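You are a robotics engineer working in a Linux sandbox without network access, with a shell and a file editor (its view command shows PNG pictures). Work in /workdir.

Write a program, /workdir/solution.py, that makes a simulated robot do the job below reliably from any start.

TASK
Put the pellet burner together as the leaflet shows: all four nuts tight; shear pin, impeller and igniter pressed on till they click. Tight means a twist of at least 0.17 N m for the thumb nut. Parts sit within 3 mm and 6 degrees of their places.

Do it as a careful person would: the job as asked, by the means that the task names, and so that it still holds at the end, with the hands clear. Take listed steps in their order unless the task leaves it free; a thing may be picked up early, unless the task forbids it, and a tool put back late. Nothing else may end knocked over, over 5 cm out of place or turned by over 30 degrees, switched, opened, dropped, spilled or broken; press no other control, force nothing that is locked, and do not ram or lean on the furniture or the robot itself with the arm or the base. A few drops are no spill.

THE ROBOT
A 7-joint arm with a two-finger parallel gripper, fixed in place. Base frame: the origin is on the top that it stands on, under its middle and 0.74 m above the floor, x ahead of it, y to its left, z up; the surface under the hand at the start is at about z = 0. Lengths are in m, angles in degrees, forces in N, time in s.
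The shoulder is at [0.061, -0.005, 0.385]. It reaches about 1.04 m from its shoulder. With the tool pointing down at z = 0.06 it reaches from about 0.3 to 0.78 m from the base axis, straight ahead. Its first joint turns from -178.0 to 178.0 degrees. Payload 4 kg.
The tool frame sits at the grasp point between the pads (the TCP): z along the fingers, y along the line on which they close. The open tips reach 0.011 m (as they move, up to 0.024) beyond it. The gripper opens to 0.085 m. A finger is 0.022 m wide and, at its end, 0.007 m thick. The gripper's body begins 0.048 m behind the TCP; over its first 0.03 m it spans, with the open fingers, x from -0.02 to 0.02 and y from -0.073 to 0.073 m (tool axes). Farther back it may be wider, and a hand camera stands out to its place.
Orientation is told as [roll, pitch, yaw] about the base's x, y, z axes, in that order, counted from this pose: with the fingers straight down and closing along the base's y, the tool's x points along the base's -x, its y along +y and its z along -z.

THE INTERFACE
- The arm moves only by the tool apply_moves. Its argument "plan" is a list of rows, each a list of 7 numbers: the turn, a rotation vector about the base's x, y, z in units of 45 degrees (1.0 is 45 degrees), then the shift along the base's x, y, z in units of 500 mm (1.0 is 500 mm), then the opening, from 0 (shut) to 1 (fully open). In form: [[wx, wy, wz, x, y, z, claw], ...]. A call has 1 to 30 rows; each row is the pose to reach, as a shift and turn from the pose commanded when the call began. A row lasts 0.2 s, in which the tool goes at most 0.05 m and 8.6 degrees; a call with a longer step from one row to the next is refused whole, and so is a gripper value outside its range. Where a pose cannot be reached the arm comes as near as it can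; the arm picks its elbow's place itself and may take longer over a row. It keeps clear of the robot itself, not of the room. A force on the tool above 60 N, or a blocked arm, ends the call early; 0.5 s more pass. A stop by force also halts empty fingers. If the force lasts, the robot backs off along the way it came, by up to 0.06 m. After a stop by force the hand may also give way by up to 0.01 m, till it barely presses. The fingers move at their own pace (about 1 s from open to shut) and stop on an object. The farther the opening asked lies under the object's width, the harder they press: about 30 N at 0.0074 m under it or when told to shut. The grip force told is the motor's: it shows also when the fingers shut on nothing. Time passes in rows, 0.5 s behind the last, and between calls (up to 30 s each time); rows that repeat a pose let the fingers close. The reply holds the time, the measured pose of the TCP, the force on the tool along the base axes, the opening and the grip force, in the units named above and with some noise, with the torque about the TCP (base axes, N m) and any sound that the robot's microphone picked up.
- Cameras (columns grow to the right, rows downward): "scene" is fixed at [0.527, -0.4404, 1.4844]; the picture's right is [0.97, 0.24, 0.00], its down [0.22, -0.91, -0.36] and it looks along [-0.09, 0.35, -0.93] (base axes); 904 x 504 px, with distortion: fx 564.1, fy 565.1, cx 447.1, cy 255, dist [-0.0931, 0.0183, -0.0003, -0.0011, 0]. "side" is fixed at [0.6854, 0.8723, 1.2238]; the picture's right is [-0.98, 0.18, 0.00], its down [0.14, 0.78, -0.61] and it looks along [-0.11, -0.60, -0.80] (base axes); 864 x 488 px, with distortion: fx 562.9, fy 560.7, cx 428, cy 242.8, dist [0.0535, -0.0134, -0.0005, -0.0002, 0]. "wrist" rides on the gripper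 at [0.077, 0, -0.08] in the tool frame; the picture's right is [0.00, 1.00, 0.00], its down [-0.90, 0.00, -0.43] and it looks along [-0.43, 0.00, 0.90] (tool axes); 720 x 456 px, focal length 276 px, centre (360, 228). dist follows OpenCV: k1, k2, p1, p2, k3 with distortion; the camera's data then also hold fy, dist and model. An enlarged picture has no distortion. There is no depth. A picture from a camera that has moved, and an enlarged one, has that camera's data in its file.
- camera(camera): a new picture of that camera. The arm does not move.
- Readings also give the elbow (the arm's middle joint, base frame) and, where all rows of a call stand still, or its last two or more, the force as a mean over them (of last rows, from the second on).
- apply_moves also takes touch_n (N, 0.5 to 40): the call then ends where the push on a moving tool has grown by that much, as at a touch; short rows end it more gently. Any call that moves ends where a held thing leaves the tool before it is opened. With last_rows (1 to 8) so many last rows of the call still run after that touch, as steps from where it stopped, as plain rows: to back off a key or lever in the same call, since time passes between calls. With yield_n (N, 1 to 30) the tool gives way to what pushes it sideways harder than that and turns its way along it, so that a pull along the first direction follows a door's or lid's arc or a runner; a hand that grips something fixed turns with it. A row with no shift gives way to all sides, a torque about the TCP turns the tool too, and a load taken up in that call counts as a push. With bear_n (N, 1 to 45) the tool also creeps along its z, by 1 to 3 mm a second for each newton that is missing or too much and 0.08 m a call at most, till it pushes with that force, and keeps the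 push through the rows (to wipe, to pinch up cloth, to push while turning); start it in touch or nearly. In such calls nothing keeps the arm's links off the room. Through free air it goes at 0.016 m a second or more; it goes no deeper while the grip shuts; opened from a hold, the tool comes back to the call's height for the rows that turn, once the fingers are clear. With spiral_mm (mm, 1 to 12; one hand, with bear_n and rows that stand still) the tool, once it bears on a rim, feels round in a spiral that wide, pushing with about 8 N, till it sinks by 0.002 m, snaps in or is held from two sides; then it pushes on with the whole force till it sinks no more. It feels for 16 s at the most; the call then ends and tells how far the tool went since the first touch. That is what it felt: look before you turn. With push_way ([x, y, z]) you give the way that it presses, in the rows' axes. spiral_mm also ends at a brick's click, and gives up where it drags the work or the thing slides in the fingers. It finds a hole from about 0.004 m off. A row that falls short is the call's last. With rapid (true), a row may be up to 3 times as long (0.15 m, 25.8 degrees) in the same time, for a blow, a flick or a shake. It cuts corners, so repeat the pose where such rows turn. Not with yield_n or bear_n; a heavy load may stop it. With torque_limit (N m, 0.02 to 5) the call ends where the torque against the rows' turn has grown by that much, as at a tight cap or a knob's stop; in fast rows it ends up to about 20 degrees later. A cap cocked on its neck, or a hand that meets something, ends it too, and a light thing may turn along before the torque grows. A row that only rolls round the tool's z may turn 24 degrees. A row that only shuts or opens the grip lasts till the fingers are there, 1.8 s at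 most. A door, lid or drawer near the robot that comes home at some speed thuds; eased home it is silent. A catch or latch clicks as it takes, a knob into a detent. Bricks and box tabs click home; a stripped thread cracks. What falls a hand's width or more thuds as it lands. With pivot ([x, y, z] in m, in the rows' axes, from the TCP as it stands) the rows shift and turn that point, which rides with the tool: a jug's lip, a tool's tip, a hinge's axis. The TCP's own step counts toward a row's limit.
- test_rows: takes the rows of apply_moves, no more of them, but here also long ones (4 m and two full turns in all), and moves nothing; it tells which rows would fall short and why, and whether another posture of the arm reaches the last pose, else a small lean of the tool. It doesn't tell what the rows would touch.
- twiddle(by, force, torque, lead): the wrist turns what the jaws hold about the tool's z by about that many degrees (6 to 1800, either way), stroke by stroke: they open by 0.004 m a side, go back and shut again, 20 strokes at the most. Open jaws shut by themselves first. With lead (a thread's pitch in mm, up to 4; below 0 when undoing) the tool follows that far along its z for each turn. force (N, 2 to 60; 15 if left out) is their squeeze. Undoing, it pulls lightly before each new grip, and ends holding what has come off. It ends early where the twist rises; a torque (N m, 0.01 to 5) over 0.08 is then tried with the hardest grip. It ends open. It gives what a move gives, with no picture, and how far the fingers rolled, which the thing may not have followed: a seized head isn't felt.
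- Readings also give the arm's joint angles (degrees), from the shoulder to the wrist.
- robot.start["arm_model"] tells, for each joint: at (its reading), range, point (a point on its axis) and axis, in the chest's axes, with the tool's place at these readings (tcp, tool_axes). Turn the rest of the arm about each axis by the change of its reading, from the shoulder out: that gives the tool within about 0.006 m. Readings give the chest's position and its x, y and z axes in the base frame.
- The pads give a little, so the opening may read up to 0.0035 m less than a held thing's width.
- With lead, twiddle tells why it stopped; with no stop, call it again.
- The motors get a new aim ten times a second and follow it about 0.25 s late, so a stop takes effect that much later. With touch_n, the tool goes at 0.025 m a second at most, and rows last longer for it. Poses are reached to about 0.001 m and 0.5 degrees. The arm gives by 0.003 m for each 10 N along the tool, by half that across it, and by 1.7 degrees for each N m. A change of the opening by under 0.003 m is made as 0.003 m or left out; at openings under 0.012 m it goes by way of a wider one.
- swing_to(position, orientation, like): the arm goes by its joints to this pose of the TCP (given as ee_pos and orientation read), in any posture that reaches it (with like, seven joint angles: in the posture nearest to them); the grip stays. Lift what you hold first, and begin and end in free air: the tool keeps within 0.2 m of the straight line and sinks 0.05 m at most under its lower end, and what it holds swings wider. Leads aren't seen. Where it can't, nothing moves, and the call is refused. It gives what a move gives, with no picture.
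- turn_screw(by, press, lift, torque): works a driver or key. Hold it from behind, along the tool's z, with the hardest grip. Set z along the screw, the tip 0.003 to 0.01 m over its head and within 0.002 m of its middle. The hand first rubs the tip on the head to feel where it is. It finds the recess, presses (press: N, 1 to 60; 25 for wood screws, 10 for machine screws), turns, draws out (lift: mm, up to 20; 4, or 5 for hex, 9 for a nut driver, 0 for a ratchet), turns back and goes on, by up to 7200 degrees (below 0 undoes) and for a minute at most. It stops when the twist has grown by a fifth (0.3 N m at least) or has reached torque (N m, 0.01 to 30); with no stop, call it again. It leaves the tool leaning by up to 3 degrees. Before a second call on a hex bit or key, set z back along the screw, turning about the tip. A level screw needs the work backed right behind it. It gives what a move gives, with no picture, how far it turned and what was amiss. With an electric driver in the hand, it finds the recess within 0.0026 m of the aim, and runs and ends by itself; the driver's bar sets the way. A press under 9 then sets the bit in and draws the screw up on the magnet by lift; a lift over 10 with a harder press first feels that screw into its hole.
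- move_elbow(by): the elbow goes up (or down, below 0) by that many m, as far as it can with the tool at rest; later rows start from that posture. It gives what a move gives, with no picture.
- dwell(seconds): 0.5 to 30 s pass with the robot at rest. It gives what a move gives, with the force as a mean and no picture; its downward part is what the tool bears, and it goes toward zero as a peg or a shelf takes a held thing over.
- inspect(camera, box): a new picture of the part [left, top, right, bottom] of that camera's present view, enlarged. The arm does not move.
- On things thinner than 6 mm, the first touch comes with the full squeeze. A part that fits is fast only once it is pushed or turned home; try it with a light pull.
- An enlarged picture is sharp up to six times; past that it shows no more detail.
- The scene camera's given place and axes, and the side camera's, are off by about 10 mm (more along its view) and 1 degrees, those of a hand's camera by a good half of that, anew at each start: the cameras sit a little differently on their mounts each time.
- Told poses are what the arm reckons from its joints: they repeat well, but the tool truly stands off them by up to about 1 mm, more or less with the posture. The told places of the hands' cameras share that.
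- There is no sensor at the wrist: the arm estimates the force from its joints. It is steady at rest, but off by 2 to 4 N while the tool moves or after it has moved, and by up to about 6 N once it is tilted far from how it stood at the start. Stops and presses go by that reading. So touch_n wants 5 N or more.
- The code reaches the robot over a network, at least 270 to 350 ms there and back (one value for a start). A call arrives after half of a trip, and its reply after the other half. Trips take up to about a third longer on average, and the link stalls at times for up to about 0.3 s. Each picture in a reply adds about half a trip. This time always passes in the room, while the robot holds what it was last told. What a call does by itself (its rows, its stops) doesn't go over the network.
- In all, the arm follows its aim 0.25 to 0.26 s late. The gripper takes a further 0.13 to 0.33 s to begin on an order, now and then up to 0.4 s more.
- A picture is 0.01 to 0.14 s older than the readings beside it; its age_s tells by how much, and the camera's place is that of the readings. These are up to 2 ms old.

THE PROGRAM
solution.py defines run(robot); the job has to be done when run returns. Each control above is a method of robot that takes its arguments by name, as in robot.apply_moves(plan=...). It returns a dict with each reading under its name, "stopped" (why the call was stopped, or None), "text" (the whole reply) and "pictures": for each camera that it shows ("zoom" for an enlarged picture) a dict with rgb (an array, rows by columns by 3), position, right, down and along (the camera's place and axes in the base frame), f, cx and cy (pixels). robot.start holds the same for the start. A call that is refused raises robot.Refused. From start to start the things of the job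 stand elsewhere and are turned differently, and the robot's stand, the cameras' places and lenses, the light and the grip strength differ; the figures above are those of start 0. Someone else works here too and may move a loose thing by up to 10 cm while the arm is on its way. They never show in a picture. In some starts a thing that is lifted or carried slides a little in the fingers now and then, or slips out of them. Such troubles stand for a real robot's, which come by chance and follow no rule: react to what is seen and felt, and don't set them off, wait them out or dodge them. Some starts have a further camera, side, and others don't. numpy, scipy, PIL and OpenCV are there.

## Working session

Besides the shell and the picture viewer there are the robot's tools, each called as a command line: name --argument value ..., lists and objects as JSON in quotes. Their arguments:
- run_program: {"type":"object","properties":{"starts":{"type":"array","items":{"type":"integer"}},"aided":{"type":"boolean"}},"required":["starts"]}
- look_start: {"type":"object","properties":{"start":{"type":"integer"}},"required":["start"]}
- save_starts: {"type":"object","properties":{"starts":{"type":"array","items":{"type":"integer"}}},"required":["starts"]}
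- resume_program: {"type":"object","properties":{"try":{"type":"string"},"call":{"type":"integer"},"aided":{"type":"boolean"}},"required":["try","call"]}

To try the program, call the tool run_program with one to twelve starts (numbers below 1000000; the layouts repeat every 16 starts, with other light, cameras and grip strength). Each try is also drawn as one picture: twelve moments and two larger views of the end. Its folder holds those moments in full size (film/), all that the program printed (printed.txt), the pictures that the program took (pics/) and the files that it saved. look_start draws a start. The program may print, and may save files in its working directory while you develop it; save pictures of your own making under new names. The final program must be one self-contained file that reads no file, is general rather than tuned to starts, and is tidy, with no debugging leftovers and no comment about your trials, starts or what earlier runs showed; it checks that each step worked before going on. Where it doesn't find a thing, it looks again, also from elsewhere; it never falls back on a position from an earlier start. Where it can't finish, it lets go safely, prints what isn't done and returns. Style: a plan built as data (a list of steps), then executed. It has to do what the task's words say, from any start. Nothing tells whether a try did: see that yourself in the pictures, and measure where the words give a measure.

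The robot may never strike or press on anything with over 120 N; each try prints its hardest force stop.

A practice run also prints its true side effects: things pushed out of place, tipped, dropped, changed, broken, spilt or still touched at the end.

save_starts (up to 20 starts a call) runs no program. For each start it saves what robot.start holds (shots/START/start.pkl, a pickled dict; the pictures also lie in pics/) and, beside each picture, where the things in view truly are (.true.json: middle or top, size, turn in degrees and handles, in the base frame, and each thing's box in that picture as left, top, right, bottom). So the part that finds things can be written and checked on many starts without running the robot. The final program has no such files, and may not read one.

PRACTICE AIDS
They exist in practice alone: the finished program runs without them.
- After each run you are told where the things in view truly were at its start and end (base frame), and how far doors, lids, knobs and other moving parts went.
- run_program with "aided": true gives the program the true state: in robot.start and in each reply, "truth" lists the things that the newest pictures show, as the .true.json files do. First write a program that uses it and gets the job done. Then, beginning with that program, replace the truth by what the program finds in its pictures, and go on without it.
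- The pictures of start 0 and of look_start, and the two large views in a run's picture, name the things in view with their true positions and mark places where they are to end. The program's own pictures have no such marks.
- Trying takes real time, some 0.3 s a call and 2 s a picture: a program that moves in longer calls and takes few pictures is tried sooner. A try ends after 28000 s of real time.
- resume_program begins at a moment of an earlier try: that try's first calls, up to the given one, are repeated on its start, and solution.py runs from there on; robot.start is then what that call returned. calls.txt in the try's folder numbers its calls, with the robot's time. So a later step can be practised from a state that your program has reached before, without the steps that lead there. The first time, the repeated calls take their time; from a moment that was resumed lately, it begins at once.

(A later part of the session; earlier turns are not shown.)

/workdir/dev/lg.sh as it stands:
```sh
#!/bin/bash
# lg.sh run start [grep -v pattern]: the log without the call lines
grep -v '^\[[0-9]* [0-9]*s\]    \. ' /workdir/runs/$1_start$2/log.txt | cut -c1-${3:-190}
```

```bash
cd /workdir; for k in 3 5 8 10; do echo "=== $k"; dev/lg.sh 016 $k 170 | tail -60; done
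```

```text
=== 3
[595 1224s] gauge d[-0.44 -0.07 -0.39] r[ 0.02 -0.99  0.09] m [0.9  0.65] vs-truth [-0.31  0.58  0.45] yaw -0 tilt 92 
[600 1241s] sink by 28.0 -> -64.6 off [ 74.6  438.63] 
[603 1244s] refit pin 1.09 (356.8 361.0 8.9 | [ 127.3    0.3 -127. ] 178.8) d[2.37 0.01 6.96] r[ 0.   22.04 -0.74] vs-truth [ 0.34  0.73 -0.17] yaw -0 tilt 92 
[603 1244s] lay_aside  cpu 4
[603 1244s] choose == pin hold (-19.8 0.0 27.4 | [-0. 70.] 180.0) w 18 cost 3.8 open 32 cpu 5
[609 1257s] refit pin 0.96 (360.8 360.9 2.0 | [ 0.  68.4] -1.7) d[ 4.04 -0.07 -6.92] r[ -0.5  -21.73  -0.75] vs-truth [ 3.28  0.49 -1.32] yaw 0 tilt 92 
[614 1266s] gauge d[-3.62  0.16 -7.86] r[ -0.1  -23.39  -0.55] m [0.94 0.66] vs-truth [0.65 0.65 0.7 ] yaw 0 tilt 92 
[619 1283s] sink by 28.0 -> -64.5 off [166.82 445.34] 
[622 1286s] refit pin 1.04 (448.7 366.2 8.9 | [-123.5    8.1  123.3] 156.2) d[ 2.03 -1.53  6.81] r[10.82 18.83 -1.14] vs-truth [-0.05  0.08 -0.16] yaw 0 tilt 92 
[622 1286s] lay_aside  cpu 5
[622 1286s] choose == pin hold (-23.0 -4.1 23.4 | [ 0. 70.] -170.0) w 18 cost 3.8 open 32 cpu 5
[628 1301s] refit pin 0.96 (452.6 364.9 1.8 | [-0.  68.3] -35.3) d[ 3.94 -1.32 -7.05] r[-11.95 -18.19  -3.84] vs-truth [ 2.41 -1.49 -1.44] yaw -0 tilt 92 
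[633 1311s] gauge d[-3.52  0.02 -6.86] r[  0.05 -22.69  -0.29] m [0.9  0.71] vs-truth [-0.09  0.6  -0.79] yaw -0 tilt 92 
[633 1311s] PRINT pin: the pin cannot be held so that it fits
[638 1326s] sink by 28.0 -> -65.3 off [166.06 445.07] 
[641 1330s] refit pin 1.04 (450.2 369.7 9.0 | [-74.1  61.7  62.1] -120.7) d[4.35 2.24 7.69] r[10.9  18.74 -0.4 ] vs-truth [-0.35  0.82 -0.05] yaw 0 tilt 92 
[641 1330s] lay_aside  cpu 4
[641 1330s] choose == pin hold (-23.4 0.0 23.4 | [  0. -70.] -0.0) w 18 cost 3.8 open 32 cpu 5
[647 1354s] refit pin 1.04 (450.8 369.3 9.0 | [-74.6  61.4  62.6] -121.1) d[ 0.61 -0.35  0.04] r[0.04 0.11 0.25] vs-truth [ 0.29  0.52 -0.05] yaw -0 tilt 92 
[652 1363s] gauge d[ 0.68 -0.04 -0.21] r[ 0.02  1.19 -0.04] m [0.95 0.72] vs-truth [0.82 0.08 0.08] yaw 0 tilt 92 
[657 1377s] sink by 28.0 -> -64.5 off [ 82.26 450.41] 
[660 1380s] refit pin 1.07 (362.5 370.1 9.1 | [ 127.4    0.6 -126.6] 120.0) d[ 0.45 -2.64  7.07] r[19.12 11.03  0.49] vs-truth [0.43 0.74 0.03] yaw 0 tilt 92 
[660 1380s] lay_aside  cpu 3
[660 1380s] choose == pin hold (-19.8 0.0 27.4 | [-0. 70.] 180.0) w 18 cost 3.8 open 32 cpu 3
[666 1396s] refit pin 1.12 (362.4 369.8 8.9 | [-126.4    2.2  126.1] 122.3) d[-0.15 -0.29 -0.26] r[-0.22 -0.12 -0.25] vs-truth [ 0.22  0.41 -0.16] yaw 0 tilt 92 
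[671 1405s] gauge d[-0.17 -0.06 -0.45] r[-0.01 -1.03 -0.13] m [0.89 0.64] vs-truth [-0.11 -0.11 -0.45] yaw 0 tilt 92 
[676 1418s] sink by 28.0 -> -64.7 off [ 75.37 438.  ] 
[679 1421s] refit pin 1.11 (357.7 360.3 8.8 | [-126.6    1.9  126.2] -179.3) d[ 2.49 -0.03  6.96] r[ 0.15 22.22 -1.34] vs-truth [ 0.22  0.05 -0.23] yaw -0 tilt 92 
[679 1421s] lay_aside  cpu 3
[679 1421s] choose == pin hold (-19.8 0.0 27.4 | [-0. 70.] 180.0) w 18 cost 3.8 open 32 cpu 4
[685 1432s] refit pin 0.96 (361.4 360.3 1.9 | [ 0.  68.4] -1.5) d[ 3.68  0.01 -6.89] r[ -0.48 -21.76  -0.56] vs-truth [ 2.81 -0.07 -1.35] yaw 0 tilt 92 
[690 1442s] gauge d[-3.35 -0.02 -8.06] r[  0.03 -23.64  -0.11] m [0.94 0.67] vs-truth [0.58 0.24 0.05] yaw -0 tilt 92 
[695 1457s] sink by 28.0 -> -64.6 off [165.82 444.93] 
[698 1460s] refit pin 1.01 (448.1 366.1 8.9 | [-126.1    2.9  125.8] 152.5) d[ 2.47 -1.22  6.95] r[10.88 18.97 -0.06] vs-truth [ 0.56  0.27 -0.14] yaw 0 tilt 92 
[698 1460s] lay_aside  cpu 3
[698 1460s] choose == pin hold (-23.0 4.1 23.4 | [ -0. -70.] -10.0) w 18 cost 3.8 open 32 cpu 4
[704 1482s] refit pin 1.01 (448.3 365.5 9.1 | [ 126.8    1.5 -126.4] 148.9) d[ 0.22 -0.55  0.17] r[0.06 0.08 0.42] vs-truth [ 0.83 -0.19  0.  ] yaw -0 tilt 92 
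[709 1491s] gauge d[ 0.67 -0.18 -0.02] r[ 0.09  0.84 -0.29] m [0.93 0.72] vs-truth [-0.01  0.31  0.25] yaw 0 tilt 91 
[714 1505s] sink by 28.0 -> -64.5 off [ 81.86 450.62] 
[717 1508s] refit pin 1.09 (361.1 369.0 9.1 | [ 75.4  61.  -63.3] 32.4) d[-0.53 -4.02  7.01] r[18.87 11.18  0.31] vs-truth [-0.02  0.53 -0.04] yaw 0 tilt 92 
[717 1508s] lay_aside  cpu 3
[717 1508s] choose == pin hold (-19.5 3.4 27.5 | [ 0. 70.] 170.0) w 18 cost 3.8 open 32 cpu 5
[723 1525s] refit pin 1.10 (361.1 369.0 8.9 | [ 74.2  61.6 -62.2] 30.4) d[ 0.01  0.   -0.2 ] r[-0.23 -0.14 -0.44] vs-truth [-0.12  0.48 -0.17] yaw 0 tilt 92 
[728 1534s] gauge d[-0.54 -0.06 -0.55] r[ 0.02 -1.02  0.04] m [0.87 0.65] vs-truth [ 0.42  0.17 -0.28] yaw -0 tilt 92 
[728 1534s] PRINT pin: the pin cannot be held so that it fits
[733 1548s] sink by 28.0 -> -65.0 off [ 73.61 438.43] 
[736 1551s] refit pin 1.11 (356.1 361.2 8.8 | [ 74.6  61.4 -62.6] 92.7) d[2.71 0.38 7.23] r[-0.61 21.76  1.34] vs-truth [-0.32  0.62 -0.23] yaw -0 tilt 92 
[736 1551s] lay_aside  cpu 3
[736 1551s] choose == pin hold (-19.5 3.4 27.5 | [ 0. 70.] 170.0) w 18 cost 3.8 open 32 cpu 5
[742 1563s] refit pin 0.94 (360.0 361.3 1.9 | [ 20.9  65.3 -13.7] 26.6) d[ 3.82  0.18 -6.9 ] r[  0.51 -21.79  -0.67] vs-truth [ 2.41  0.59 -1.36] yaw -0 tilt 92 
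[747 1573s] gauge d[-3.24  0.08 -8.04] r[  0.01 -23.35  -0.36] m [0.93 0.67] vs-truth [ 0.1   0.9  -0.09] yaw -0 tilt 92 
[752 1589s] sink by 28.0 -> -64.0 off [166.29 445.5 ] 
[755 1592s] refit pin 0.97 (447.0 367.1 8.9 | [ 74.3  61.6 -62.3] 60.3) d[ 0.87 -0.76  6.31] r[10.98 18.92 -0.38] vs-truth [ 0.39  0.23 -0.16] yaw 0 tilt 92 
[755 1592s] lay_aside  cpu 5
[755 1592s] choose == pin hold (-23.4 0.0 23.4 | [-0. 70.] 180.0) w 18 cost 3.8 open 32 cpu 5
[761 1607s] refit pin 0.95 (450.8 366.1 1.8 | [ 21.   65.3 -13.7] -9.3) d[ 3.82 -1.03 -7.08] r[-11.73 -18.35  -4.46] vs-truth [ 2.65 -1.2  -1.48] yaw -0 tilt 92 
[766 1617s] gauge d[-2.94  0.09 -7.66] r[ -0.02 -23.48  -0.42] m [0.93 0.73] vs-truth [0.14 0.37 0.39] yaw -0 tilt 92 
[768 1626s] PRINT pin: a swing was stopped: the held thing left the tool; the commanded pose is now the measured one
[768 1626s] PRINT Stopped, as the pin could not be fitted. Not fitted: pin, impeller.
[771 1631s] END rss 367 cpu 271
=== 5
[124 218s] check sits auger 1.20 (-102.7 -18.2 18.9 | [-0.4 -0. ] 0.4) d[-0.14 -0.29  0.65] r[-0.02  0.33  0.  ] vs-truth [0.57 0.64 1.31] yaw 0 tilt 0 
[124 218s] FIT pin snap 124
[124 218s] choose == pin hold (-4.0 -2.3 45.9 | [  0. -12.] -150.0) w 18 cost 1.0 open 32 cpu 3
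[129 230s] refit pin 1.19 (229.2 -525.7 38.1 | [0.1 0. ] -105.4) d[0.46 0.01 0.11] r[-0.02 -0.02  0.36] vs-truth [ 1.2   0.34 -0.39] yaw -0 tilt 0 
[134 240s] gauge d[-0.08 -0.41 -0.34] r[-0.11  0.23 -0.18] m [0.92 0.69] vs-truth [ 1.78 -0.22 -0.09] yaw 0 tilt 0 
[140 251s] gauge d[ 0.09 -0.03 -0.2 ] r[-0.08 -0.06  0.  ] m [0.91 0.7 ] vs-truth [0.75 0.68 0.55] yaw 0 tilt 1 
[141 251s] sight_seat d[ 0.07 -0.11 -0.32] r[ 0.    0.   -0.09] mouth [-0.08 -0.34] m [0.79 0.27] 
[144 257s] sink by 11.4 -> 9.7 off [-0.32 -0.13] 
[146 260s] sink by 12.2 -> 4.7 off [-0.22 -1.14] 
[149 262s] gauge d[ 0.31  0.02 -0.25] r[-0.08  0.42  0.03] m [0.89 0.71] vs-truth [0.53 0.03 0.41] yaw -0 tilt 1 
[150 262s] sight_seat d[-0.45 -0.23 -0.07] r[ 0.    0.   -0.22] mouth [-0.46  0.32] m [0.78 0.25] 
[155 270s] sink by 11.4 -> 10.8 off [-0.06  0.59] 
[157 273s] sink by 13.3 -> 6.3 off [0.34 0.39] 
[160 276s] gauge d[-0.23  0.05  0.03] r[-0.09 -0.55  0.05] m [0.93 0.71] vs-truth [0.22 0.18 0.33] yaw -0 tilt 1 
[161 276s] sight_seat d[-0.33 -0.81  0.51] r[0.   0.   0.32] mouth [-0.11  1.25] m [0.77 0.26] 
[163 280s] sink by 10.2 -> 11.5 off [-0.21  0.49] 
[165 283s] sink by 12.3 -> 4.6 off [-0.26 -1.04] 
[168 286s] gauge d[ 0.34  0.02 -0.26] r[-0.08  0.69  0.02] m [0.89 0.71] vs-truth [0.78 0.01 0.84] yaw 0 tilt 1 
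[169 286s] sight_seat d[-0.55  0.49 -0.02] r[ 0.    0.   -1.18] mouth [ 0.1  -1.02] m [0.78 0.27] 
[169 286s] PRINT pin: the pin cannot be fitted as it is held
[173 300s] PRINT pin: a swing was stopped: the held thing left the tool; the commanded pose is now the measured one
[176 303s] refit pin 0.10 (58.2 -487.8 130.2 | [ 40.8 -41.8  16.5] -46.1) d[0. 0. 0.] r[-0.  0. -0.] vs-truth [ -3.87  -3.49 129.42] yaw -0 tilt 92 
[182 313s] refit nut 1.16 (34.3 -505.1 0.1 | [-0.1  0.1] 7.6) d[-0.91 -0.19  0.37] r[-0.11  0.21  3.93] vs-truth [ 1.36 -0.1  -0.4 ] yaw -0 tilt 0 
[182 313s] refit nut 1.17 (160.3 -463.6 0.0 | [ 0. -0.] -7.7) d[-0.13 -0.48  0.17] r[-0.04  0.2  -7.81] vs-truth [ 1.34  0.36 -0.47] yaw 0 tilt 0 
[182 313s] refit stand 1.07 (235.4 -506.2 -0.7 | [ 0.5 -0.1] -105.9) d[ 1.22  0.17 -0.69] r[-0.23 -0.42 -0.15]  
[185 319s] refit pin 0.86 (34.9 -488.7 9.0 | [ 124.8    5.5 -124.6] -176.8) d[0.09 0.41 0.92] r[-0.06  0.3  -0.89] vs-truth [ 1.29 -0.49 -0.01] yaw 0 tilt 92 
[185 319s] look_round [  45.13 -489.49  138.42] 
[185 319s] FIT auger snap 185
[190 327s] check sits auger 1.25 (-101.9 -19.0 18.9 | [-0.3 -0.1] 0.4) d[ 0.11 -0.65  0.35] r[0.02 0.21 0.  ] vs-truth [0.71 0.62 1.06] yaw 1 tilt 0 
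[190 327s] FIT pin snap 190
[190 327s] choose == pin hold (-19.3 0.0 27.9 | [-0. 80.] 180.0) w 18 cost 3.8 open 32 cpu 5
[196 341s] refit pin 0.81 (36.8 -488.1 1.6 | [-0.  68.3] 7.8) d[ 1.91  0.59 -7.39] r[  3.02 -21.57  -0.44] vs-truth [ 2.13 -0.18 -1.63] yaw -0 tilt 92 
[202 352s] gauge d[-0.97 -0.91 -8.08] r[  2.96 -22.84   1.16] m [0.91 0.68] vs-truth [0.04 0.61 0.41] yaw -0 tilt 92 
[207 378s] sink by 28.0 -> -65.5 off [-282.99 -584.08] 
[210 381s] refit pin 1.06 (-6.9 -562.8 9.1 | [ 127.5    0.4 -126.7] -1.8) d[-2.74 -1.34  7.69] r[ -0.24 -22.21  -1.43] vs-truth [ 1.52 -0.46 -0.04] yaw 0 tilt 92 
[210 381s] lay_aside  cpu 4
[210 381s] choose == pin hold (-19.8 0.0 27.4 | [-0. 70.] 180.0) w 18 cost 3.8 open 32 cpu 5
[216 396s] refit pin 1.05 (-7.5 -563.4 8.9 | [ 126.4    2.  -126.3] -3.9) d[-0.53 -0.54 -0.17] r[ 0.01  0.35 -0.75] vs-truth [ 1.   -0.8  -0.12] yaw 0 tilt 92 
[221 405s] gauge d[-0.23 -0.36 -0.24] r[ 0.02 -0.63 -0.37] m [0.86 0.65] vs-truth [ 0.49 -0.53  0.84] yaw 0 tilt 92 
[225 421s] REFUSED swing_to it found no way there; nothing moved
[229 432s] sink by 28.0 -> -65.2 off [-192.66  429.91] 
[232 434s] refit pin 1.13 (85.3 456.9 8.9 | [-126.6    1.9  126.2] -148.5) d[-0.84  4.42  7.28] r[-10.88  19.07  -0.26] vs-truth [ 0.79 -0.37 -0.15] yaw -0 tilt 92 
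[232 434s] lay_aside  cpu 4
[232 434s] choose == pin hold (-19.8 0.0 27.4 | [-0. 70.] 180.0) w 18 cost 3.8 open 32 cpu 3
[238 449s] refit pin 0.96 (87.7 458.1 1.7 | [ 0.  68.3] 30.1) d[ 2.44  1.21 -7.17] r[ 10.95 -18.97   0.3 ] vs-truth [ 2.23  0.35 -1.51] yaw 0 tilt 92 
[243 460s] gauge d[-2.26 -0.69 -9.15] r[  3.09 -23.42   0.08] m [0.94 0.67] vs-truth [ 0.86 -0.16  0.27] yaw 0 tilt 92 
[244 464s] PRINT pin: there is no room to lay the pin down
[245 470s] PRINT pin: there is no room to lay the pin down
[246 476s] PRINT pin: there is no room to lay the pin down
[247 483s] PRINT pin: there is no room to lay the pin down
[248 489s] PRINT pin: there is no room to lay the pin down
[249 495s] PRINT pin: there is no room to lay the pin down
[250 500s] PRINT pin: there is no room to lay the pin down
[251 507s] PRINT pin: there is no room to lay the pin down
[252 512s] PRINT pin: there is no room to lay the pin down
[253 518s] PRINT pin: there is no room to lay the pin down
[254 522s] PRINT pin: there is no room to lay the pin down
[255 526s] PRINT pin: there is no room to lay the pin down
[255 526s] PRINT Stopped, as the pin could not be fitted. Not fitted: pin, impeller.
[259 536s] END rss 377 cpu 102
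=== 8
[143 299s] refit auger 1.05 (366.5 53.9 19.1 | [-7.5  2.1  0.1] -91.8) d[-1.15  0.65 -1.23] r[-0.21 12.1   1.02] vs-truth [ 1.93 27.69  2.15] yaw -180 tilt 2 
[143 299s] PRINT auger: the auger needs another hold
[143 299s] FIT auger snap 143
[143 299s] choose == auger hold (94.3 5.4 30.5 | [ 3.8  9.3 -0.3] 112.3) w 26 cost 1.7 open 40 cpu 3
[148 317s] refit auger 0.97 (366.6 53.2 20.0 | [-0.9  2.7] -92.0) d[ 0.08 -0.71  0.92] r[ 0.34 -6.6  -0.45] vs-truth [ 1.76 27.02  2.26] yaw 180 tilt 2 
[154 328s] gauge d[ 0.76 -0.24  0.36] r[ 0.08  0.27 -0.19] m [0.52 0.77] vs-truth [ 1.18 26.55  1.72] yaw -180 tilt 2 
[159 336s] gauge d[-0.19 -0.06  0.07] r[0.01 0.02 0.09] m [0.49 0.77] vs-truth [ 0.06 26.17  1.17] yaw -180 tilt 1 
[160 336s] sight_seat d[-0.3   0.21  0.35] r[0.   0.   0.12] mouth [0. 0.] m [0.78 0.46] 
[163 342s] sink by 15.6 -> 13.0 off [ 0.68 -0.53] 
[166 344s] gauge d[-9.19 -2.09 -1.27] r[-0.8  -1.61  2.59] m [0.37 0.64] vs-truth [ 3.62 27.25  2.58] yaw 179 tilt 13 
[167 344s] sight_seat d[0.15 0.27 0.12] r[ 0.    0.   -0.05] mouth [0. 0.] m [0.8  0.41] 
[169 347s] gauge d[ 0.2   0.08 -0.15] r[-0.22 -0.03 -0.04] m [0.39 0.64] vs-truth [ 2.06 27.82  1.39] yaw 179 tilt 12 
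[170 347s] sight_seat d[-0.07 -0.09 -0.01] r[ 0.    0.   -0.04] mouth [0. 0.] m [0.8  0.47] 
[174 353s] PRINT auger: the auger has left the fingers
[177 357s] refit auger 0.51 (229.2 -28.4 97.8 | [0.1 0.4] -89.9) d[0. 0. 0.] r[-0. -0.  0.] vs-truth [-0.71 30.29 17.29] yaw 179 tilt 8 
[183 367s] refit rest 1.25 (410.0 -89.5 -0.1 | [-0.5  0.5] -89.9) d[ 0.05 -1.93  2.73] r[-0.23  0.76  0.19]  
[186 373s] refit auger 1.08 (234.8 -235.8 75.6 | [177.5  -0.2   7.7] 92.0) d[-2.45  8.98 -0.47] r[ -9.37 177.06  10.19] vs-truth [  1.94 -14.84   2.62] yaw 1 tilt 8 
[186 373s] look_round [ 229.29 -109.71   97.29] cpu 2
[186 373s] FIT bearing snap 186
[190 380s] check sits bearing 0.59 (-63.7 -18.0 -0.4 | [ 0.9 -0.1] -0.6) d[-0.52  0.02 -0.26] r[-0.02 -0.83 -0.  ] vs-truth [-0.38 -0.93 -0.19] yaw 1 tilt 2 
[190 380s] FIT motor snap 190
[191 380s] check sits motor 0.96 (-145.7 -18.0 -1.3 | [ 0.1 -0.4] -0.1) d[-0.47  0.06 -1.11] r[-0.35 -0.04 -0.  ] vs-truth [-0.14  0.14 -0.44] yaw -0 tilt 0 
[191 380s] FIT auger snap 191
[191 380s] choose == auger hold (16.0 0.0 -20.7 | [180.  -0.] -0.0) w 12 cost 0.3 open 26 cpu 3
[195 391s] refit auger 1.13 (231.5 -221.6 69.8 | [ 0.9 -7.7] 90.9) d[-3.3  14.16 -5.75] r[   4.66 -175.76  -19.6 ] vs-truth [ 0.18 -1.07  0.78] yaw -0 tilt 8 
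[195 391s] PRINT auger: the auger needs another hold
[195 391s] FIT auger snap 195
[195 391s] choose == auger hold (95.3 -2.7 30.9 | [-1.9 -4.6] 112.1) w 26 cost 1.4 open 40 cpu 4
[199 404s] refit auger 1.34 (231.9 -221.2 69.8 | [ 0.8 -7.7] 91.0) d[ 0.44  0.41 -0.08] r[-0.03 -0.11  0.08] vs-truth [ 0.49 -0.66  0.65] yaw 0 tilt 8 
[204 413s] gauge d[-0.66 -0.47 -0.06] r[-0.06 -0.23  0.37] m [0.7  0.74] vs-truth [ 0.44 -0.13  0.94] yaw -0 tilt 8 
[209 427s] sink by 28.0 -> -63.6 off [340.75 207.68] 
[212 430s] refit auger 1.34 (568.8 183.1 14.5 | [14.5  0.1] -149.9) d[-1.79  3.55 -0.5 ] r[-12.17  -7.24   0.03] vs-truth [-0.56 -0.58  1.44] yaw 0 tilt 15 
[212 430s] lay_aside  
[212 430s] choose == auger hold (94.3 5.4 30.5 | [-3.8 -9.3 -0.3] -67.7) w 26 cost 1.2 open 40 
[218 447s] refit auger 1.37 (569.3 183.1 14.0 | [14.1 -0.1] -149.9) d[ 0.49 -0.06 -0.58] r[0.27 0.38 0.  ] vs-truth [-0.06 -0.65  1.14] yaw 0 tilt 15 
[223 457s] gauge d[ 0.47 -0.06  0.43] r[-0.12 -0.07  0.1 ] m [0.74 0.78] vs-truth [ 0.28 -0.19  1.32] yaw -0 tilt 15 
[228 469s] gauge d[-0.07  0.08 -0.02] r[-0.38  1.04  0.  ] m [0.66 0.78] vs-truth [-0.13  0.22  1.32] yaw 0 tilt 1 
[229 469s] sight_seat d[ 0.19  0.41 -0.22] r[0.   0.   0.03] mouth [0. 0.] m [0.75 0.46] 
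[234 477s] sink by 15.1 -> 3.9 off [-0.93 -0.58] 
[237 480s] check sits auger 1.20 (-102.2 -17.6 18.7 | [ 0.2 -0.1] 0.1) d[ 0.2  -0.39  0.61] r[-0.1  -0.27  0.  ] vs-truth [ 0.27 -0.36  1.21] yaw 0 tilt 0 
[237 480s] FIT pin snap 237
[237 480s] choose == pin hold (2.6 3.1 46.0 | [ -0. -35.] -130.0) w 18 cost 2.9 open 32 cpu 5
[242 494s] refit pin 1.12 (162.8 -508.6 37.5 | [ 1.  -0.2] -79.9) d[-1.69  0.82  0.59] r[0.06 0.13 7.47] vs-truth [ 0.57  0.41 -0.96] yaw 0 tilt 0 
[247 504s] gauge d[-0.22 -0.32 -0.11] r[ 0.01 -0.5  -0.12] m [0.86 0.79] vs-truth [ 0.99 -0.13  0.45] yaw 0 tilt 0 
[247 504s] PRINT pin: there is no room to lay the pin down
[247 504s] PRINT pin: there is no room to lay the pin down
[247 504s] PRINT pin: there is no room to lay the pin down
[247 504s] PRINT pin: there is no room to lay the pin down
[247 504s] PRINT pin: there is no room to lay the pin down
[247 504s] PRINT pin: there is no room to lay the pin down
[247 504s] PRINT pin: there is no room to lay the pin down
[247 504s] PRINT pin: there is no room to lay the pin down
[247 504s] PRINT pin: there is no room to lay the pin down
[247 504s] PRINT pin: there is no room to lay the pin down
[247 504s] PRINT pin: there is no room to lay the pin down
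[247 504s] PRINT pin: there is no room to lay the pin down
[247 504s] PRINT pin: there is no room to lay the pin down
[247 504s] PRINT pin: there is no room to lay the pin down
[247 504s] PRINT Stopped, as the pin could not be fitted. Not fitted: pin, impeller.
[250 524s] END rss 371 cpu 91
=== 10
[86 172s] refit auger 1.31 (674.8 123.9 21.8 | [1.4 0.4] 176.7) d[-1.71  0.7   2.45] r[-1.41  0.47  0.05] vs-truth [-0.38 -0.44  1.28] yaw -0 tilt 0 
[91 182s] gauge d[-1.69 -0.69  0.83] r[ 0.32 -0.11  1.16] m [0.66 0.76] vs-truth [-0.03 -1.02  0.96] yaw 0 tilt 1 
[96 189s] gauge d[0.06 0.02 0.03] r[-0.06  0.07 -0.02] m [0.68 0.76] vs-truth [-0.41 -0.17  1.31] yaw 0 tilt 1 
[97 189s] sight_seat d[0.34 0.24 0.38] r[0.   0.   0.13] mouth [0. 0.] m [0.73 0.48] 
[102 197s] sink by 22.3 -> 1.2 off [0.25 0.72] 
[105 199s] check sits auger 1.18 (-103.1 -18.7 18.9 | [0.  0.1] 0.5) d[0.46 1.55 0.65] r[-0.07 -0.14  0.  ] vs-truth [-0.14 -0.5   1.34] yaw 0 tilt 0 
[105 199s] FIT pin snap 105
[105 199s] choose == pin hold (0.0 0.0 44.1 | [0. 0.] 60.0) w 18 cost 0.0 open 32 cpu 5
[110 214s] refit pin 1.18 (165.6 340.1 37.6 | [ 0.3 -0. ] -162.6) d[-0.21 -0.01 -0.01] r[ 0.01 -0.01  8.22] vs-truth [-0.46 -0.85 -0.88] yaw 0 tilt 0 
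[115 223s] gauge d[ 0.46  0.02 -1.59] r[0.37 0.26 0.01] m [0.92 0.65] vs-truth [-0.12  0.44  1.24] yaw 0 tilt 0 
[120 236s] sink by 28.0 -> -64.4 off [-108.87  250.47] 
[123 239s] refit pin 0.01 (513.8 569.1 2.6 | [-48.2 -14.7  -6.6] -163.1) d[0. 0. 0.] r[ 0.  0. -0.] vs-truth [112.86  58.76   3.48] yaw -0 tilt 92 
[133 253s] refit pin 0.25 (165.8 340.1 37.6 | [ 0.3 -0.1] -170.8) d[0. 0. 0.] r[0. 0. 0.] vs-truth [-241.24 -159.84   44.12] yaw 0 tilt 92 
[139 260s] refit nut 1.12 (329.5 491.1 0.0 | [-0.1  0.2] -8.2) d[ 0.35 -0.87 -0.33] r[-0.22 -0.01 -7.02] vs-truth [-0.5  -0.86 -0.47] yaw -0 tilt 0 
[142 268s] refit pin 0.88 (396.7 510.5 4.0 | [-13.2  85.   12.2] -67.3) d[ 0.37 -0.41 -4.08] r[-4.22 -1.76 -0.23] vs-truth [-0.49 -1.57 -3.87] yaw -0 tilt 92 
[142 268s] look_round [519.86 558.76  12.48] 
[142 268s] lay_aside  cpu 3
[142 268s] choose == pin NONE cpu 6
[142 268s] PRINT pin: the pin can be neither held nor pushed
[142 268s] FIT pin snap 142
[142 268s] choose == pin NONE cpu 6
[142 268s] PRINT pin: the pin can be neither held nor pushed
[142 268s] FIT pin snap 142
[142 268s] choose == pin NONE cpu 6
[142 268s] PRINT pin: the pin can be neither held nor pushed
[142 268s] FIT pin snap 142
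[142 268s] choose == pin NONE cpu 6
[142 268s] PRINT pin: the pin can be neither held nor pushed
[142 268s] FIT pin snap 142
[142 268s] choose == pin NONE cpu 6
[142 268s] PRINT pin: the pin can be neither held nor pushed
[142 268s] FIT pin snap 142
[142 268s] choose == pin NONE cpu 5
[142 268s] PRINT pin: the pin can be neither held nor pushed
[142 268s] FIT pin snap 142
[142 268s] choose == pin NONE cpu 6
[142 268s] PRINT pin: the pin can be neither held nor pushed
[142 268s] FIT pin snap 142
[142 268s] choose == pin NONE cpu 6
[142 268s] PRINT pin: the pin can be neither held nor pushed
[142 268s] FIT pin snap 142
[142 268s] choose == pin NONE cpu 5
[142 268s] PRINT pin: the pin can be neither held nor pushed
[142 268s] FIT pin snap 142
[142 268s] choose == pin NONE cpu 5
[142 268s] PRINT pin: the pin can be neither held nor pushed
[142 268s] FIT pin snap 142
[142 268s] choose == pin NONE cpu 6
[142 268s] PRINT pin: the pin can be neither held nor pushed
[142 268s] FIT pin snap 142
[142 268s] choose == pin NONE cpu 5
[142 268s] PRINT pin: the pin can be neither held nor pushed
[142 268s] FIT pin snap 142
[142 268s] choose == pin NONE cpu 5
[142 268s] PRINT pin: the pin can be neither held nor pushed
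[142 268s] FIT pin snap 142
[142 268s] choose == pin NONE cpu 5
[142 268s] PRINT pin: the pin can be neither held nor pushed
[142 268s] PRINT Stopped, as the pin could not be fitted. Not fitted: pin, impeller.
[143 301s] END rss 371 cpu 224
```

```bash
cd /workdir; dev/lg.sh 016 3 170 | grep -n "FIT pin" | head; awk '/FIT pin/{c++} c>=1' runs/016_start3/log.txt | head -130 | cut -c1-210
```

```text
31:[154 260s] FIT pin snap 154
80:[287 486s] FIT pin snap 287
101:[347 621s] FIT pin snap 347
111:[372 687s] FIT pin snap 372
121:[394 744s] FIT pin snap 394
131:[416 802s] FIT pin snap 416
141:[438 859s] FIT pin snap 438
151:[460 917s] FIT pin snap 460
181:[547 1109s] FIT pin snap 547
[154 260s] FIT pin snap 154
[154 260s] choose == pin hold (2.2 1.9 45.4 | [-0. -8.] -140.0) w 18 cost 0.6 open 32 cpu 3
[155 265s]    . apply_moves 1  p [ 278.8 -172.   159.3] F [1. 2. 1.] Mz 0.06 w 36.0 g 0 q [-39  25  -1 136   2  19  58]  
[156 270s]    . swing_to   p [ 200.6 -632.5  159.6] F [2. 2. 2.] Mz 0.08 w 36.0 g 0 q [-78  66   1  41  -2  80  -3]  
[157 271s]    . apply_moves 1  p [ 200.9 -632.5  143.1] F [0. 2. 1.] Mz -0.14 w 36.0 g 0 q [-78  67   1  42  -2  78  -2]  
[158 272s]    . apply_moves 1  p [ 200.5 -631.6  142.3] F [0. 2. 1.] Mz -0.07 w 32.0 g 0 q [-78  67   1  42  -2  78  -2]  mean force: [0.25, 1.93, 1.0]
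[159 272s] refit pin 1.19 (200.7 -621.8 37.6 | [ 1.2 -0.2] -113.4) d[-0.09  0.19 -0.08] r[0.   0.05 8.13] vs-truth [-0.62  0.34 -0.81] yaw -0 tilt 0 
[160 274s]    . apply_moves 2  p [ 202.4 -629.8  128.1] F [-0.  1.  1.] Mz 0.03 w 32.0 g 0 q [-77  68   0  43  -1  77   4]  
[161 277s]    . apply_moves 10 {'touch_n': 6.0} p [ 201.4 -624.3   82.8] F [1. 2. 1.] Mz 0.02 w 32.0 g 0 q [-77  70   0  46  -1  71   4]  
[162 278s]    . apply_moves 1  p [ 201.4 -624.3   83.2] F [1. 2. 1.] Mz 0.04 w 17.5 g 35 q [-77  70   0  46  -1  71   4]  mean force: [0.72, 2.1, 0.76]
[163 281s]    . apply_moves 11 {'touch_n': 16.0} p [ 201.3 -624.3  136.4] F [1. 2. 2.] Mz -0.04 w 17.5 g 35 q [-77  66   1  45  -1  76   4]  
[164 281s] gauge d[-0.43  0.27 -0.07] r[-0.52 -0.56  0.16] m [0.93 0.66] vs-truth [-0.65  0.51 -0.08] yaw -0 tilt 0 
[165 284s]    . apply_moves 2  p [ 201.3 -624.1  210.3] F [1. 1. 0.] Mz 0.07 w 17.5 g 35 q [-77  62   1  40  -1  85   4]  
[166 289s]    . swing_to   p [280.7 -79.9 210.6] F [-0.  1.  1.] Mz 0.09 w 17.5 g 35 q [-26  15   0 135  -8  36 -26]  
[167 290s]    . apply_moves 1  p [280.6 -80.1 171.1] F [0. 0. 2.] Mz 0.03 w 17.5 g 35 q [-26  22   0 138 -10  25 -25]  
[168 292s]    . apply_moves 1 {'touch_n': 9.0} p [280.4 -80.  136. ] F [-0.  1.  1.] Mz -0.01 w 17.5 g 35 q [-28  29  -2 140 -12  17 -23]  
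[169 292s] gauge d[-0.02  0.03 -0.16] r[-0.26 -0.39  0.08] m [0.91 0.66] vs-truth [ 0.26 -0.05 -0.02] yaw 0 tilt 0 
[170 292s] sight_seat d[ 0.66 -0.32  0.25] r[ 0.    0.   -0.33] mouth [ 0.04 -0.28] m [0.67 0.21] 
[171 294s]    . apply_moves 1  p [281.2 -81.  130.7] F [0. 0. 2.] Mz 0.07 w 17.5 g 36 q [-28  30  -3 141 -12  14 -23]  
[172 295s]    . apply_moves 1  p [281.1 -81.2 130.9] F [0. 0. 2.] Mz 0.07 w 17.5 g 34 q [-28  30  -3 141 -12  14 -23]  
[173 296s]    . apply_moves 1  p [280.7 -79.7 130.9] F [0. 0. 2.] Mz 0.07 w 17.5 g 35 q [-28  30  -3 141 -12  14 -23]  
[174 297s]    . apply_moves 1  p [280.6 -79.6 131. ] F [1. 0. 1.] Mz 0.05 w 17.5 g 35 q [-28  30  -3 141 -12  14 -23]  
[175 299s]    . apply_moves 4 {'touch_n': 6.0} p [280.8 -80.8 121.8] F [-1. -2.  6.] Mz 0.06 w 17.5 g 35 q [-29  32  -3 141 -12  12 -22]  
[175 299s] sink by 11.0 -> 10.7 off [ 0.19 -0.95] 
[176 300s]    . apply_moves 1  p [280.8 -80.7 121.7] F [-1. -2.  6.] Mz 0.05 w 17.5 g 35 q [-29  32  -3 141 -13  12 -22]  
[177 302s]    . apply_moves 5 {'touch_n': 9} p [280.8 -81.1 115.9] F [-1.  1.  5.] Mz 0.02 w 17.5 g 34 q [-29  34  -4 141 -13  11 -22] STOP stopped in row 5: touch
[177 302s] sink by 13.1 -> 4.8 off [ 0.15 -1.18] 
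[178 303s]    . apply_moves 3  p [280.7 -80.  135.2] F [1. 1. 0.] Mz -0.03 w 17.5 g 35 q [-28  29  -2 141 -12  16 -23]  
[179 304s]    . apply_moves 1 {'touch_n': 9.0} p [280.7 -80.2 136.5] F [1. 2. 0.] Mz -0.01 w 17.5 g 35 q [-29  29  -3 140 -12  17 -22]  
[180 304s] gauge d[ 0.09  0.   -0.15] r[-0.12 -0.13  0.04] m [0.9  0.66] vs-truth [-0.56 -0.32  0.45] yaw 0 tilt 0 
[181 304s] sight_seat d[-0.39 -0.07  0.28] r[0.   0.   0.03] mouth [-0.39  0.04] m [0.66 0.21] 
[182 307s]    . apply_moves 1  p [280.7 -80.7 131.5] F [1. 1. 2.] Mz -0.01 w 17.5 g 35 q [-29  30  -3 140 -12  16 -22]  
[183 308s]    . apply_moves 1  p [280.5 -82.  131.8] F [1. 2. 2.] Mz -0.03 w 17.5 g 35 q [-29  30  -3 140 -12  16 -22]  
[184 309s]    . apply_moves 1  p [279.9 -80.4 131.7] F [1. 2. 1.] Mz 0.04 w 17.5 g 35 q [-29  30  -3 140 -12  15 -22]  
[185 310s]    . apply_moves 1  p [280.9 -81.  131.8] F [1. 3. 1.] Mz 0.12 w 17.5 g 35 q [-29  30  -3 140 -12  16 -22]  
[186 312s]    . apply_moves 4 {'touch_n': 6.0} p [280.6 -81.2 122.1] F [1. 3. 5.] Mz 0.09 w 17.5 g 35 q [-29  32  -4 141 -13  12 -22] STOP stopped in row 4: touch
[186 312s] sink by 11.9 -> 11.1 off [ 0.48 -1.11] 
[187 313s]    . apply_moves 1  p [280.6 -81.3 122.1] F [1. 3. 5.] Mz 0.08 w 17.5 g 35 q [-29  32  -4 141 -13  12 -22]  
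[188 314s]    . apply_moves 5 {'touch_n': 9} p [280.3 -81.7 116.1] F [0. 3. 6.] Mz 0.03 w 17.5 g 35 q [-30  34  -4 141 -13  11 -21] STOP stopped in row 5: touch
[188 314s] sink by 13.6 -> 5.1 off [ 0.18 -1.61] 
[189 316s]    . apply_moves 3  p [280.5 -81.  135.2] F [0. 3. 1.] Mz 0.01 w 17.5 g 35 q [-29  29  -3 140 -12  16 -22]  
[190 317s]    . apply_moves 1 {'touch_n': 9.0} p [279.8 -80.6 136.5] F [0. 3. 1.] Mz -0.05 w 17.5 g 35 q [-29  29  -3 141 -12  16 -22]  
[191 317s] gauge d[-0.14 -0.02 -0.1 ] r[ 0.   -0.51  0.01] m [0.89 0.66] vs-truth [-0.39  0.04  0.28] yaw 0 tilt 1 
[192 317s] sight_seat d[-0.23 -0.16 -0.2 ] r[ 0.    0.   -0.07] mouth [-0.16 -0.89] m [0.71 0.21] 
[193 319s]    . apply_moves 1  p [279.2 -80.  131.7] F [0. 3. 2.] Mz 0.15 w 17.5 g 35 q [-28  30  -2 141 -13  14 -22]  
[194 321s]    . apply_moves 4 {'touch_n': 6.0} p [279.7 -79.9 121.7] F [-0.  1. -2.] Mz 0.05 w 17.5 g 35 q [-28  32  -3 141 -13  12 -22] STOP stopped in row 4: touch
[194 321s] sink by 11.8 -> 10.7 off [-0.55  0.13] 
[195 322s]    . apply_moves 1  p [279.7 -79.9 121.7] F [-0.  0. -2.] Mz 0.05 w 17.5 g 35 q [-28  32  -3 141 -13  12 -22]  
[196 324s]    . apply_moves 5 {'touch_n': 9} p [279.8 -79.9 117.5] F [0. 2. 4.] Mz 0.09 w 17.5 g 34 q [-29  33  -4 141 -13  11 -22] STOP stopped in row 5: touch
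[196 324s] sink by 13.2 -> 6.5 off [-0.35  0.1 ] 
[197 325s]    . apply_moves 2  p [279.2 -79.4 135.1] F [-0.  1.  1.] Mz -0.02 w 17.5 g 35 q [-28  29  -2 141 -13  15 -22]  
[198 326s]    . apply_moves 1 {'touch_n': 9.0} p [280.5 -81.1 137.3] F [0. 2. 1.] Mz 0.09 w 17.5 g 35 q [-28  29  -2 141 -12  16 -22]  
[199 326s] gauge d[ 0.22 -0.04 -0.13] r[ 0.04  0.21 -0.  ] m [0.86 0.66] vs-truth [0.46 0.24 1.24] yaw 0 tilt 1 
[200 326s] sight_seat d[ 0.36 -0.87  0.22] r[0.   0.   0.51] mouth [-0.16  1.28] m [0.65 0.22] 
[201 329s]    . apply_moves 1  p [281.4 -79.  131.5] F [-1.  1.  2.] Mz -0.10 w 17.5 g 35 q [-29  30  -3 141 -13  14 -21]  
[202 330s]    . apply_moves 4 {'touch_n': 6.0} p [281.1 -79.2 120.2] F [-2.  2.  2.] Mz 0.05 w 17.5 g 35 q [-29  33  -4 141 -13  12 -21]  
[202 330s] sink by 11.5 -> 9.0 off [0.79 1.89] 
[203 331s]    . apply_moves 1  p [280.9 -79.5 120.2] F [-1.  2.  2.] Mz -0.08 w 17.5 g 35 q [-29  33  -4 141 -13  12 -21]  
[204 333s]    . apply_moves 4 {'touch_n': 9} p [281.1 -80.7 117.6] F [-2.  0.  7.] Mz 0.00 w 17.5 g 35 q [-30  33  -4 141 -13  11 -21] STOP stopped in row 4: touch
[204 333s] sink by 11.5 -> 6.5 off [0.75 0.46] 
[205 334s]    . apply_moves 2  p [282.  -80.2 135.6] F [-0.  1.  0.] Mz -0.02 w 17.5 g 35 q [-28  29  -3 140 -13  16 -22]  
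[205 334s] PRINT pin: the pin does not go in
[206 337s]    . apply_moves 11 {'touch_n': 16.0} p [281.3 -80.2 188.7] F [ 0.  1. -0.] Mz 0.00 w 17.5 g 35 q [-26  19   1 138 -10  29 -24]  
[207 340s]    . apply_moves 2 {'touch_n': 9.0} p [279.1 -79.  136.8] F [0. 1. 2.] Mz -0.07 w 17.5 g 35 q [-27  29  -2 141 -13  16 -22]  
[208 340s] gauge d[ 0.64  0.12 -0.14] r[-0.22  1.05  0.06] m [0.9  0.66] vs-truth [-0.24 -0.42  1.01] yaw -0 tilt 2 
[209 340s] sight_seat d[ 1.28  0.   -0.02] r[0.   0.   0.11] mouth [-0.12  1.09] m [0.67 0.21] 
[210 343s]    . apply_moves 1  p [279.8 -79.7 131. ] F [0. 0. 1.] Mz 0.04 w 17.5 g 35 q [-29  30  -3 140 -13  15 -20]  
[211 344s]    . apply_moves 1  p [280.  -79.8 131.3] F [1. 0. 1.] Mz 0.03 w 17.5 g 35 q [-29  30  -3 140 -13  15 -20]  
[212 345s]    . apply_moves 1  p [280.7 -81.1 131.3] F [-0.  1.  2.] Mz 0.04 w 17.5 g 34 q [-30  30  -3 140 -13  16 -20]  
[213 346s]    . apply_moves 1  p [281.  -79.9 131.3] F [-0.  1.  2.] Mz 0.04 w 17.5 g 34 q [-29  30  -3 140 -13  16 -20]  
[214 347s]    . apply_moves 4 {'touch_n': 6.0} p [280.9 -80.3 120.6] F [-0.  1.  4.] Mz 0.00 w 17.5 g 35 q [-30  33  -4 140 -14  13 -20]  
[214 347s] sink by 11.5 -> 9.7 off [-0.38  0.54] 
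[215 348s]    . apply_moves 1  p [280.8 -80.6 120.2] F [0. 3. 4.] Mz -0.03 w 17.5 g 34 q [-30  33  -4 140 -14  13 -20]  
[216 350s]    . apply_moves 4 {'touch_n': 9} p [280.8 -81.5 116.7] F [0. 3. 5.] Mz 0.11 w 17.5 g 34 q [-31  34  -4 140 -14  12 -19] STOP stopped in row 4: touch
[216 350s] sink by 11.8 -> 5.8 off [-0.45 -0.56] 
[217 351s]    . apply_moves 3  p [280.4 -80.8 135.1] F [1. 2. 1.] Mz 0.04 w 17.5 g 35 q [-29  30  -3 140 -13  16 -20]  
[218 353s]    . apply_moves 1 {'touch_n': 9.0} p [281.3 -80.1 136.3] F [1. 2. 1.] Mz 0.04 w 17.5 g 35 q [-29  29  -3 140 -13  17 -21]  
[219 353s] gauge d[ 0.5  -0.03 -0.13] r[ 0.01  1.02 -0.01] m [0.92 0.66] vs-truth [-0.26  0.17  0.72] yaw -0 tilt 2 
[220 353s] sight_seat d[-1.    0.16 -0.17] r[ 0.    0.   -0.55] mouth [0.03 1.21] m [0.68 0.22] 
[221 355s]    . apply_moves 1  p [280.5 -79.8 130.8] F [0. 1. 2.] Mz 0.14 w 17.5 g 35 q [-30  31  -3 139 -14  17 -20]  
[222 357s]    . apply_moves 4 {'touch_n': 6.0} p [280.7 -80.4 122.3] F [-0.  2. -1.] Mz -0.02 w 17.5 g 35 q [-30  33  -4 140 -14  15 -20] STOP stopped in row 4: touch
[222 357s] sink by 11.3 -> 11.7 off [0.04 0.55] 
[223 358s]    . apply_moves 1  p [280.7 -80.5 122.3] F [-1.  2. -1.] Mz 0.00 w 17.5 g 34 q [-30  33  -4 139 -14  15 -20]  
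[224 360s]    . apply_moves 5 {'touch_n': 9} p [281.  -81.1 117. ] F [-0.  3.  6.] Mz -0.01 w 17.5 g 34 q [-31  34  -4 140 -14  14 -19] STOP stopped in row 5: touch
[224 360s] sink by 14.2 -> 6.4 off [ 0.29 -0.08] 
[225 361s]    . apply_moves 2  p [281.2 -80.8 135.4] F [1. 1. 0.] Mz -0.07 w 17.5 g 34 q [-30  30  -3 139 -13  18 -20]  
[226 362s]    . apply_moves 2  p [280.5 -80.8 208.1] F [2. 2. 0.] Mz -0.02 w 17.5 g 34 q [-27  16   1 135 -10  36 -24]  
[227 367s]    . swing_to   p [281.3 -76.4 208.8] F [0. 2. 1.] Mz -0.01 w 17.5 g 35 q [-11  15  -2 137  15  34  56]  
[228 368s]    . apply_moves 1  p [282.  -75.  171.2] F [2. 1. 2.] Mz 0.04 w 17.5 g 35 q [ -7  22   2 140  18  23  52]  
[229 370s]    . apply_moves 1 {'touch_n': 9.0} p [281.3 -75.4 136.8] F [1. 2. 2.] Mz 0.03 w 17.5 g 35 q [ -4  29   6 142  21  14  49]  
[230 370s] gauge d[ 0.42 -0.01  0.03] r[ 0.2   1.07 -0.08] m [0.88 0.66] vs-truth [0.44 0.24 1.22] yaw -0 tilt 2 
[231 370s] sight_seat d[0.17 0.69 0.07] r[0.   0.   0.28] mouth [ 0.29 -0.78] m [0.75 0.27] 
[232 373s]    . apply_moves 1  p [283.  -75.2 131.4] F [1. 2. 2.] Mz 0.14 w 17.5 g 34 q [ -2  30   8 142  21  13  48]  
[233 374s]    . apply_moves 4 {'touch_n': 6.0} p [283.5 -75.5 124.1] F [2. 0. 2.] Mz -0.04 w 17.5 g 34 q [ -1  32   9 142  22  11  47] STOP stopped in row 4: touch
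[233 374s] sink by 11.9 -> 13.5 off [1.87 0.32] 
[234 376s]    . apply_moves 2  p [283.4 -74.8 136.4] F [1. 0. 0.] Mz -0.19 w 17.5 g 35 q [ -2  29   7 142  21  14  48]  
[234 376s] PRINT pin: the pin cannot be fitted as it is held
[235 379s]    . apply_moves 11 {'touch_n': 16.0} p [283.6 -74.9 189.2] F [0. 1. 1.] Mz 0.04 w 17.5 g 35 q [ -6  18   2 139  17  28  52]  
[236 385s]    . swing_to   p [425.2  91.6 171.6] F [ 2. -0.  0.] Mz -0.09 w 17.5 g 35 q [ 32  41   1 104  25  57 -39]  
[237 391s]    . swing_to   p [357.5 380.5 149.4] F [1. 0. 2.] Mz 0.00 w 17.5 g 35 q [  73   65    0   67   34   87 -137]  
[238 392s]    . apply_moves 2  p [357.3 380.9  86.6] F [0. 2. 1.] Mz -0.08 w 17.5 g 35 q [  73   72    1   64   33   84 -139]  
[239 393s]    . apply_moves 1  p [357.4 380.6  52.7] F [0. 1. 3.] Mz 0.01 w 17.5 g 35 q [  73   76    1   62   33   82 -140]  
[240 396s]    . apply_moves 10 {'touch_n': 6.0} p [357.  380.3  26.3] F [-0.  1.  6.] Mz -0.17 w 17.5 g 34 q [  73   79    0   60   34   82 -141]  
[240 396s] sink by 28.0 -> -64.3 off [ 95.15 425.89] 
[241 398s]    . apply_moves 1  p [357.  380.3  26.1] F [1. 1. 1.] Mz -0.10 w 23.1 g 0 q [  73   80    0   60   34   82 -141]  mean force: [1.1, 1.07, 0.91]
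[242 400s]    . apply_moves 4  p [338.7 413.9  56.6] F [1. 1. 2.] Mz -0.21 w 23.1 g 0 q [  75   78    0   54   32   88 -139]  
[243 400s] refit pin 1.05 (372.3 349.5 8.9 | [ 81.5 -46.5  47. ] -149.0) d[-2.67  1.22  6.74] r[-25.84 -15.39   1.85] vs-truth [ 0.18  0.72 -0.13] yaw -0 tilt 92 
[243 400s] lay_aside  
[243 400s] choose == pin hold (17.1 9.9 27.4 | [-0. 70.] 30.0) w 18 cost 3.8 open 32 cpu 4
[244 406s]    . apply_moves 2  p [338.3 413.3 130.7] F [1. 1. 2.] Mz 0.02 w 23.1 g 0 q [  75   70    1   58   32   92 -136]  
[245 416s]    . swing_to   p [347.2 390.1 131.4] F [2. 1. 1.] Mz -0.07 w 23.1 g 0 q [64 50 -1 88 22 56 42]  
[246 416s]    . apply_moves 1  p [347.3 390.4 120.1] F [0. 0. 2.] Mz 0.07 w 23.1 g 0 q [64 51 -1 88 22 55 42]  
[247 418s]    . apply_moves 1  p [347.8 390.4  85.1] F [-1.  0.  3.] Mz -0.09 w 23.1 g 0 q [64 55 -1 88 23 51 41]  
[248 419s]    . apply_moves 1  p [347.7 390.1  84.7] F [-0.  1.  3.] Mz -0.10 w 32.4 g 0 q [64 55 -1 88 23 51 41]  mean force: [-0.38, 0.57, 2.7]
[249 419s] refit pin 1.09 (372.6 349.0 8.9 | [ 80.6 -46.9  46.5] -147.7) d[ 0.33 -0.47 -0.04] r[0.42 0.27 0.42] vs-truth [ 0.41  0.2  -0.03] yaw 0 tilt 92 
[250 420s]    . apply_moves 1  p [350.5 384.3  70.5] F [3. 2. 1.] Mz -0.12 w 32.4 g 0 q [63 56 -1 89 24 48 40]  
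[251 423s]    . apply_moves 9 {'touch_n': 6.0} p [358.4 371.5  28.8] F [2. 0. 2.] Mz 0.01 w 32.4 g 0 q [62 60  0 90 25 43 40]  
[252 425s]    . apply_moves 1  p [358.3 371.7  29.2] F [2. 1. 2.] Mz 0.01 w 17.5 g 35 q [62 60  0 90 25 43 40]  mean force: [1.68, 0.64, 1.89]
[253 428s]    . apply_moves 11 {'touch_n': 16.0} p [357.7 371.6  81.9] F [1. 0. 1.] Mz -0.12 w 17.5 g 35 q [61 54 -1 91 24 48 41]  
[254 428s] gauge d[1.55 0.01 0.82] r[-0.03  4.6   0.1 ] m [0.94 0.64] vs-truth [-0.9   2.42 -0.25] yaw 0 tilt 92 
[255 432s]    . apply_moves 2  p [359.1 372.  134.6] F [ 1. -0.  1.] Mz -0.07 w 17.5 g 34 q [61 48 -1 91 22 53 44]  
[256 437s]    . swing_to   p [373.4 359.7 134.5] F [1. 3. 2.] Mz -0.04 w 17.5 g 35 q [ 48  44   1  98  -5  41 -43]  
[257 439s]    . apply_moves 2  p [372.3 359.2  89.5] F [-0.  0. -0.] Mz 0.02 w 17.5 g 35 q [ 48  49   1  98  -5  35 -43]  
[258 440s]    . apply_moves 1  p [374.  359.8  55.6] F [1. 2. 2.] Mz 0.01 w 17.5 g 35 q [ 48  53   1  98  -5  31 -43]  
[259 443s]    . apply_moves 10 {'touch_n': 6.0} p [373.8 360.1  30.8] F [2. 1. 2.] Mz 0.05 w 17.5 g 35 q [ 48  56   1  98  -5  28 -43] STOP stopped in row 10: touch
[259 443s] sink by 28.0 -> -63.7 off [ 75.04 438.16] 
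[260 444s]    . apply_moves 1  p [373.8 360.1  30.7] F [2. 1. 2.] Mz 0.04 w 28.3 g 0 q [ 48  56   1  98  -5  28 -43]  mean force: [1.66, 1.15, 1.72]
[261 446s]    . apply_moves 4  p [376.1 359.8  80.7] F [ 1. -0.  2.] Mz -0.14 w 28.3 g 0 q [ 48  50   1  98  -5  34 -43]  
[262 446s] refit pin 1.14 (355.2 362.5 8.9 | [ 81.1 -46.6  46.8] 89.2) d[0.3  2.01 6.05] r[ 0.22 22.02 -0.7 ] vs-truth [-0.29  0.37 -0.16] yaw 0 tilt 92 
[262 446s] lay_aside  cpu 3
```

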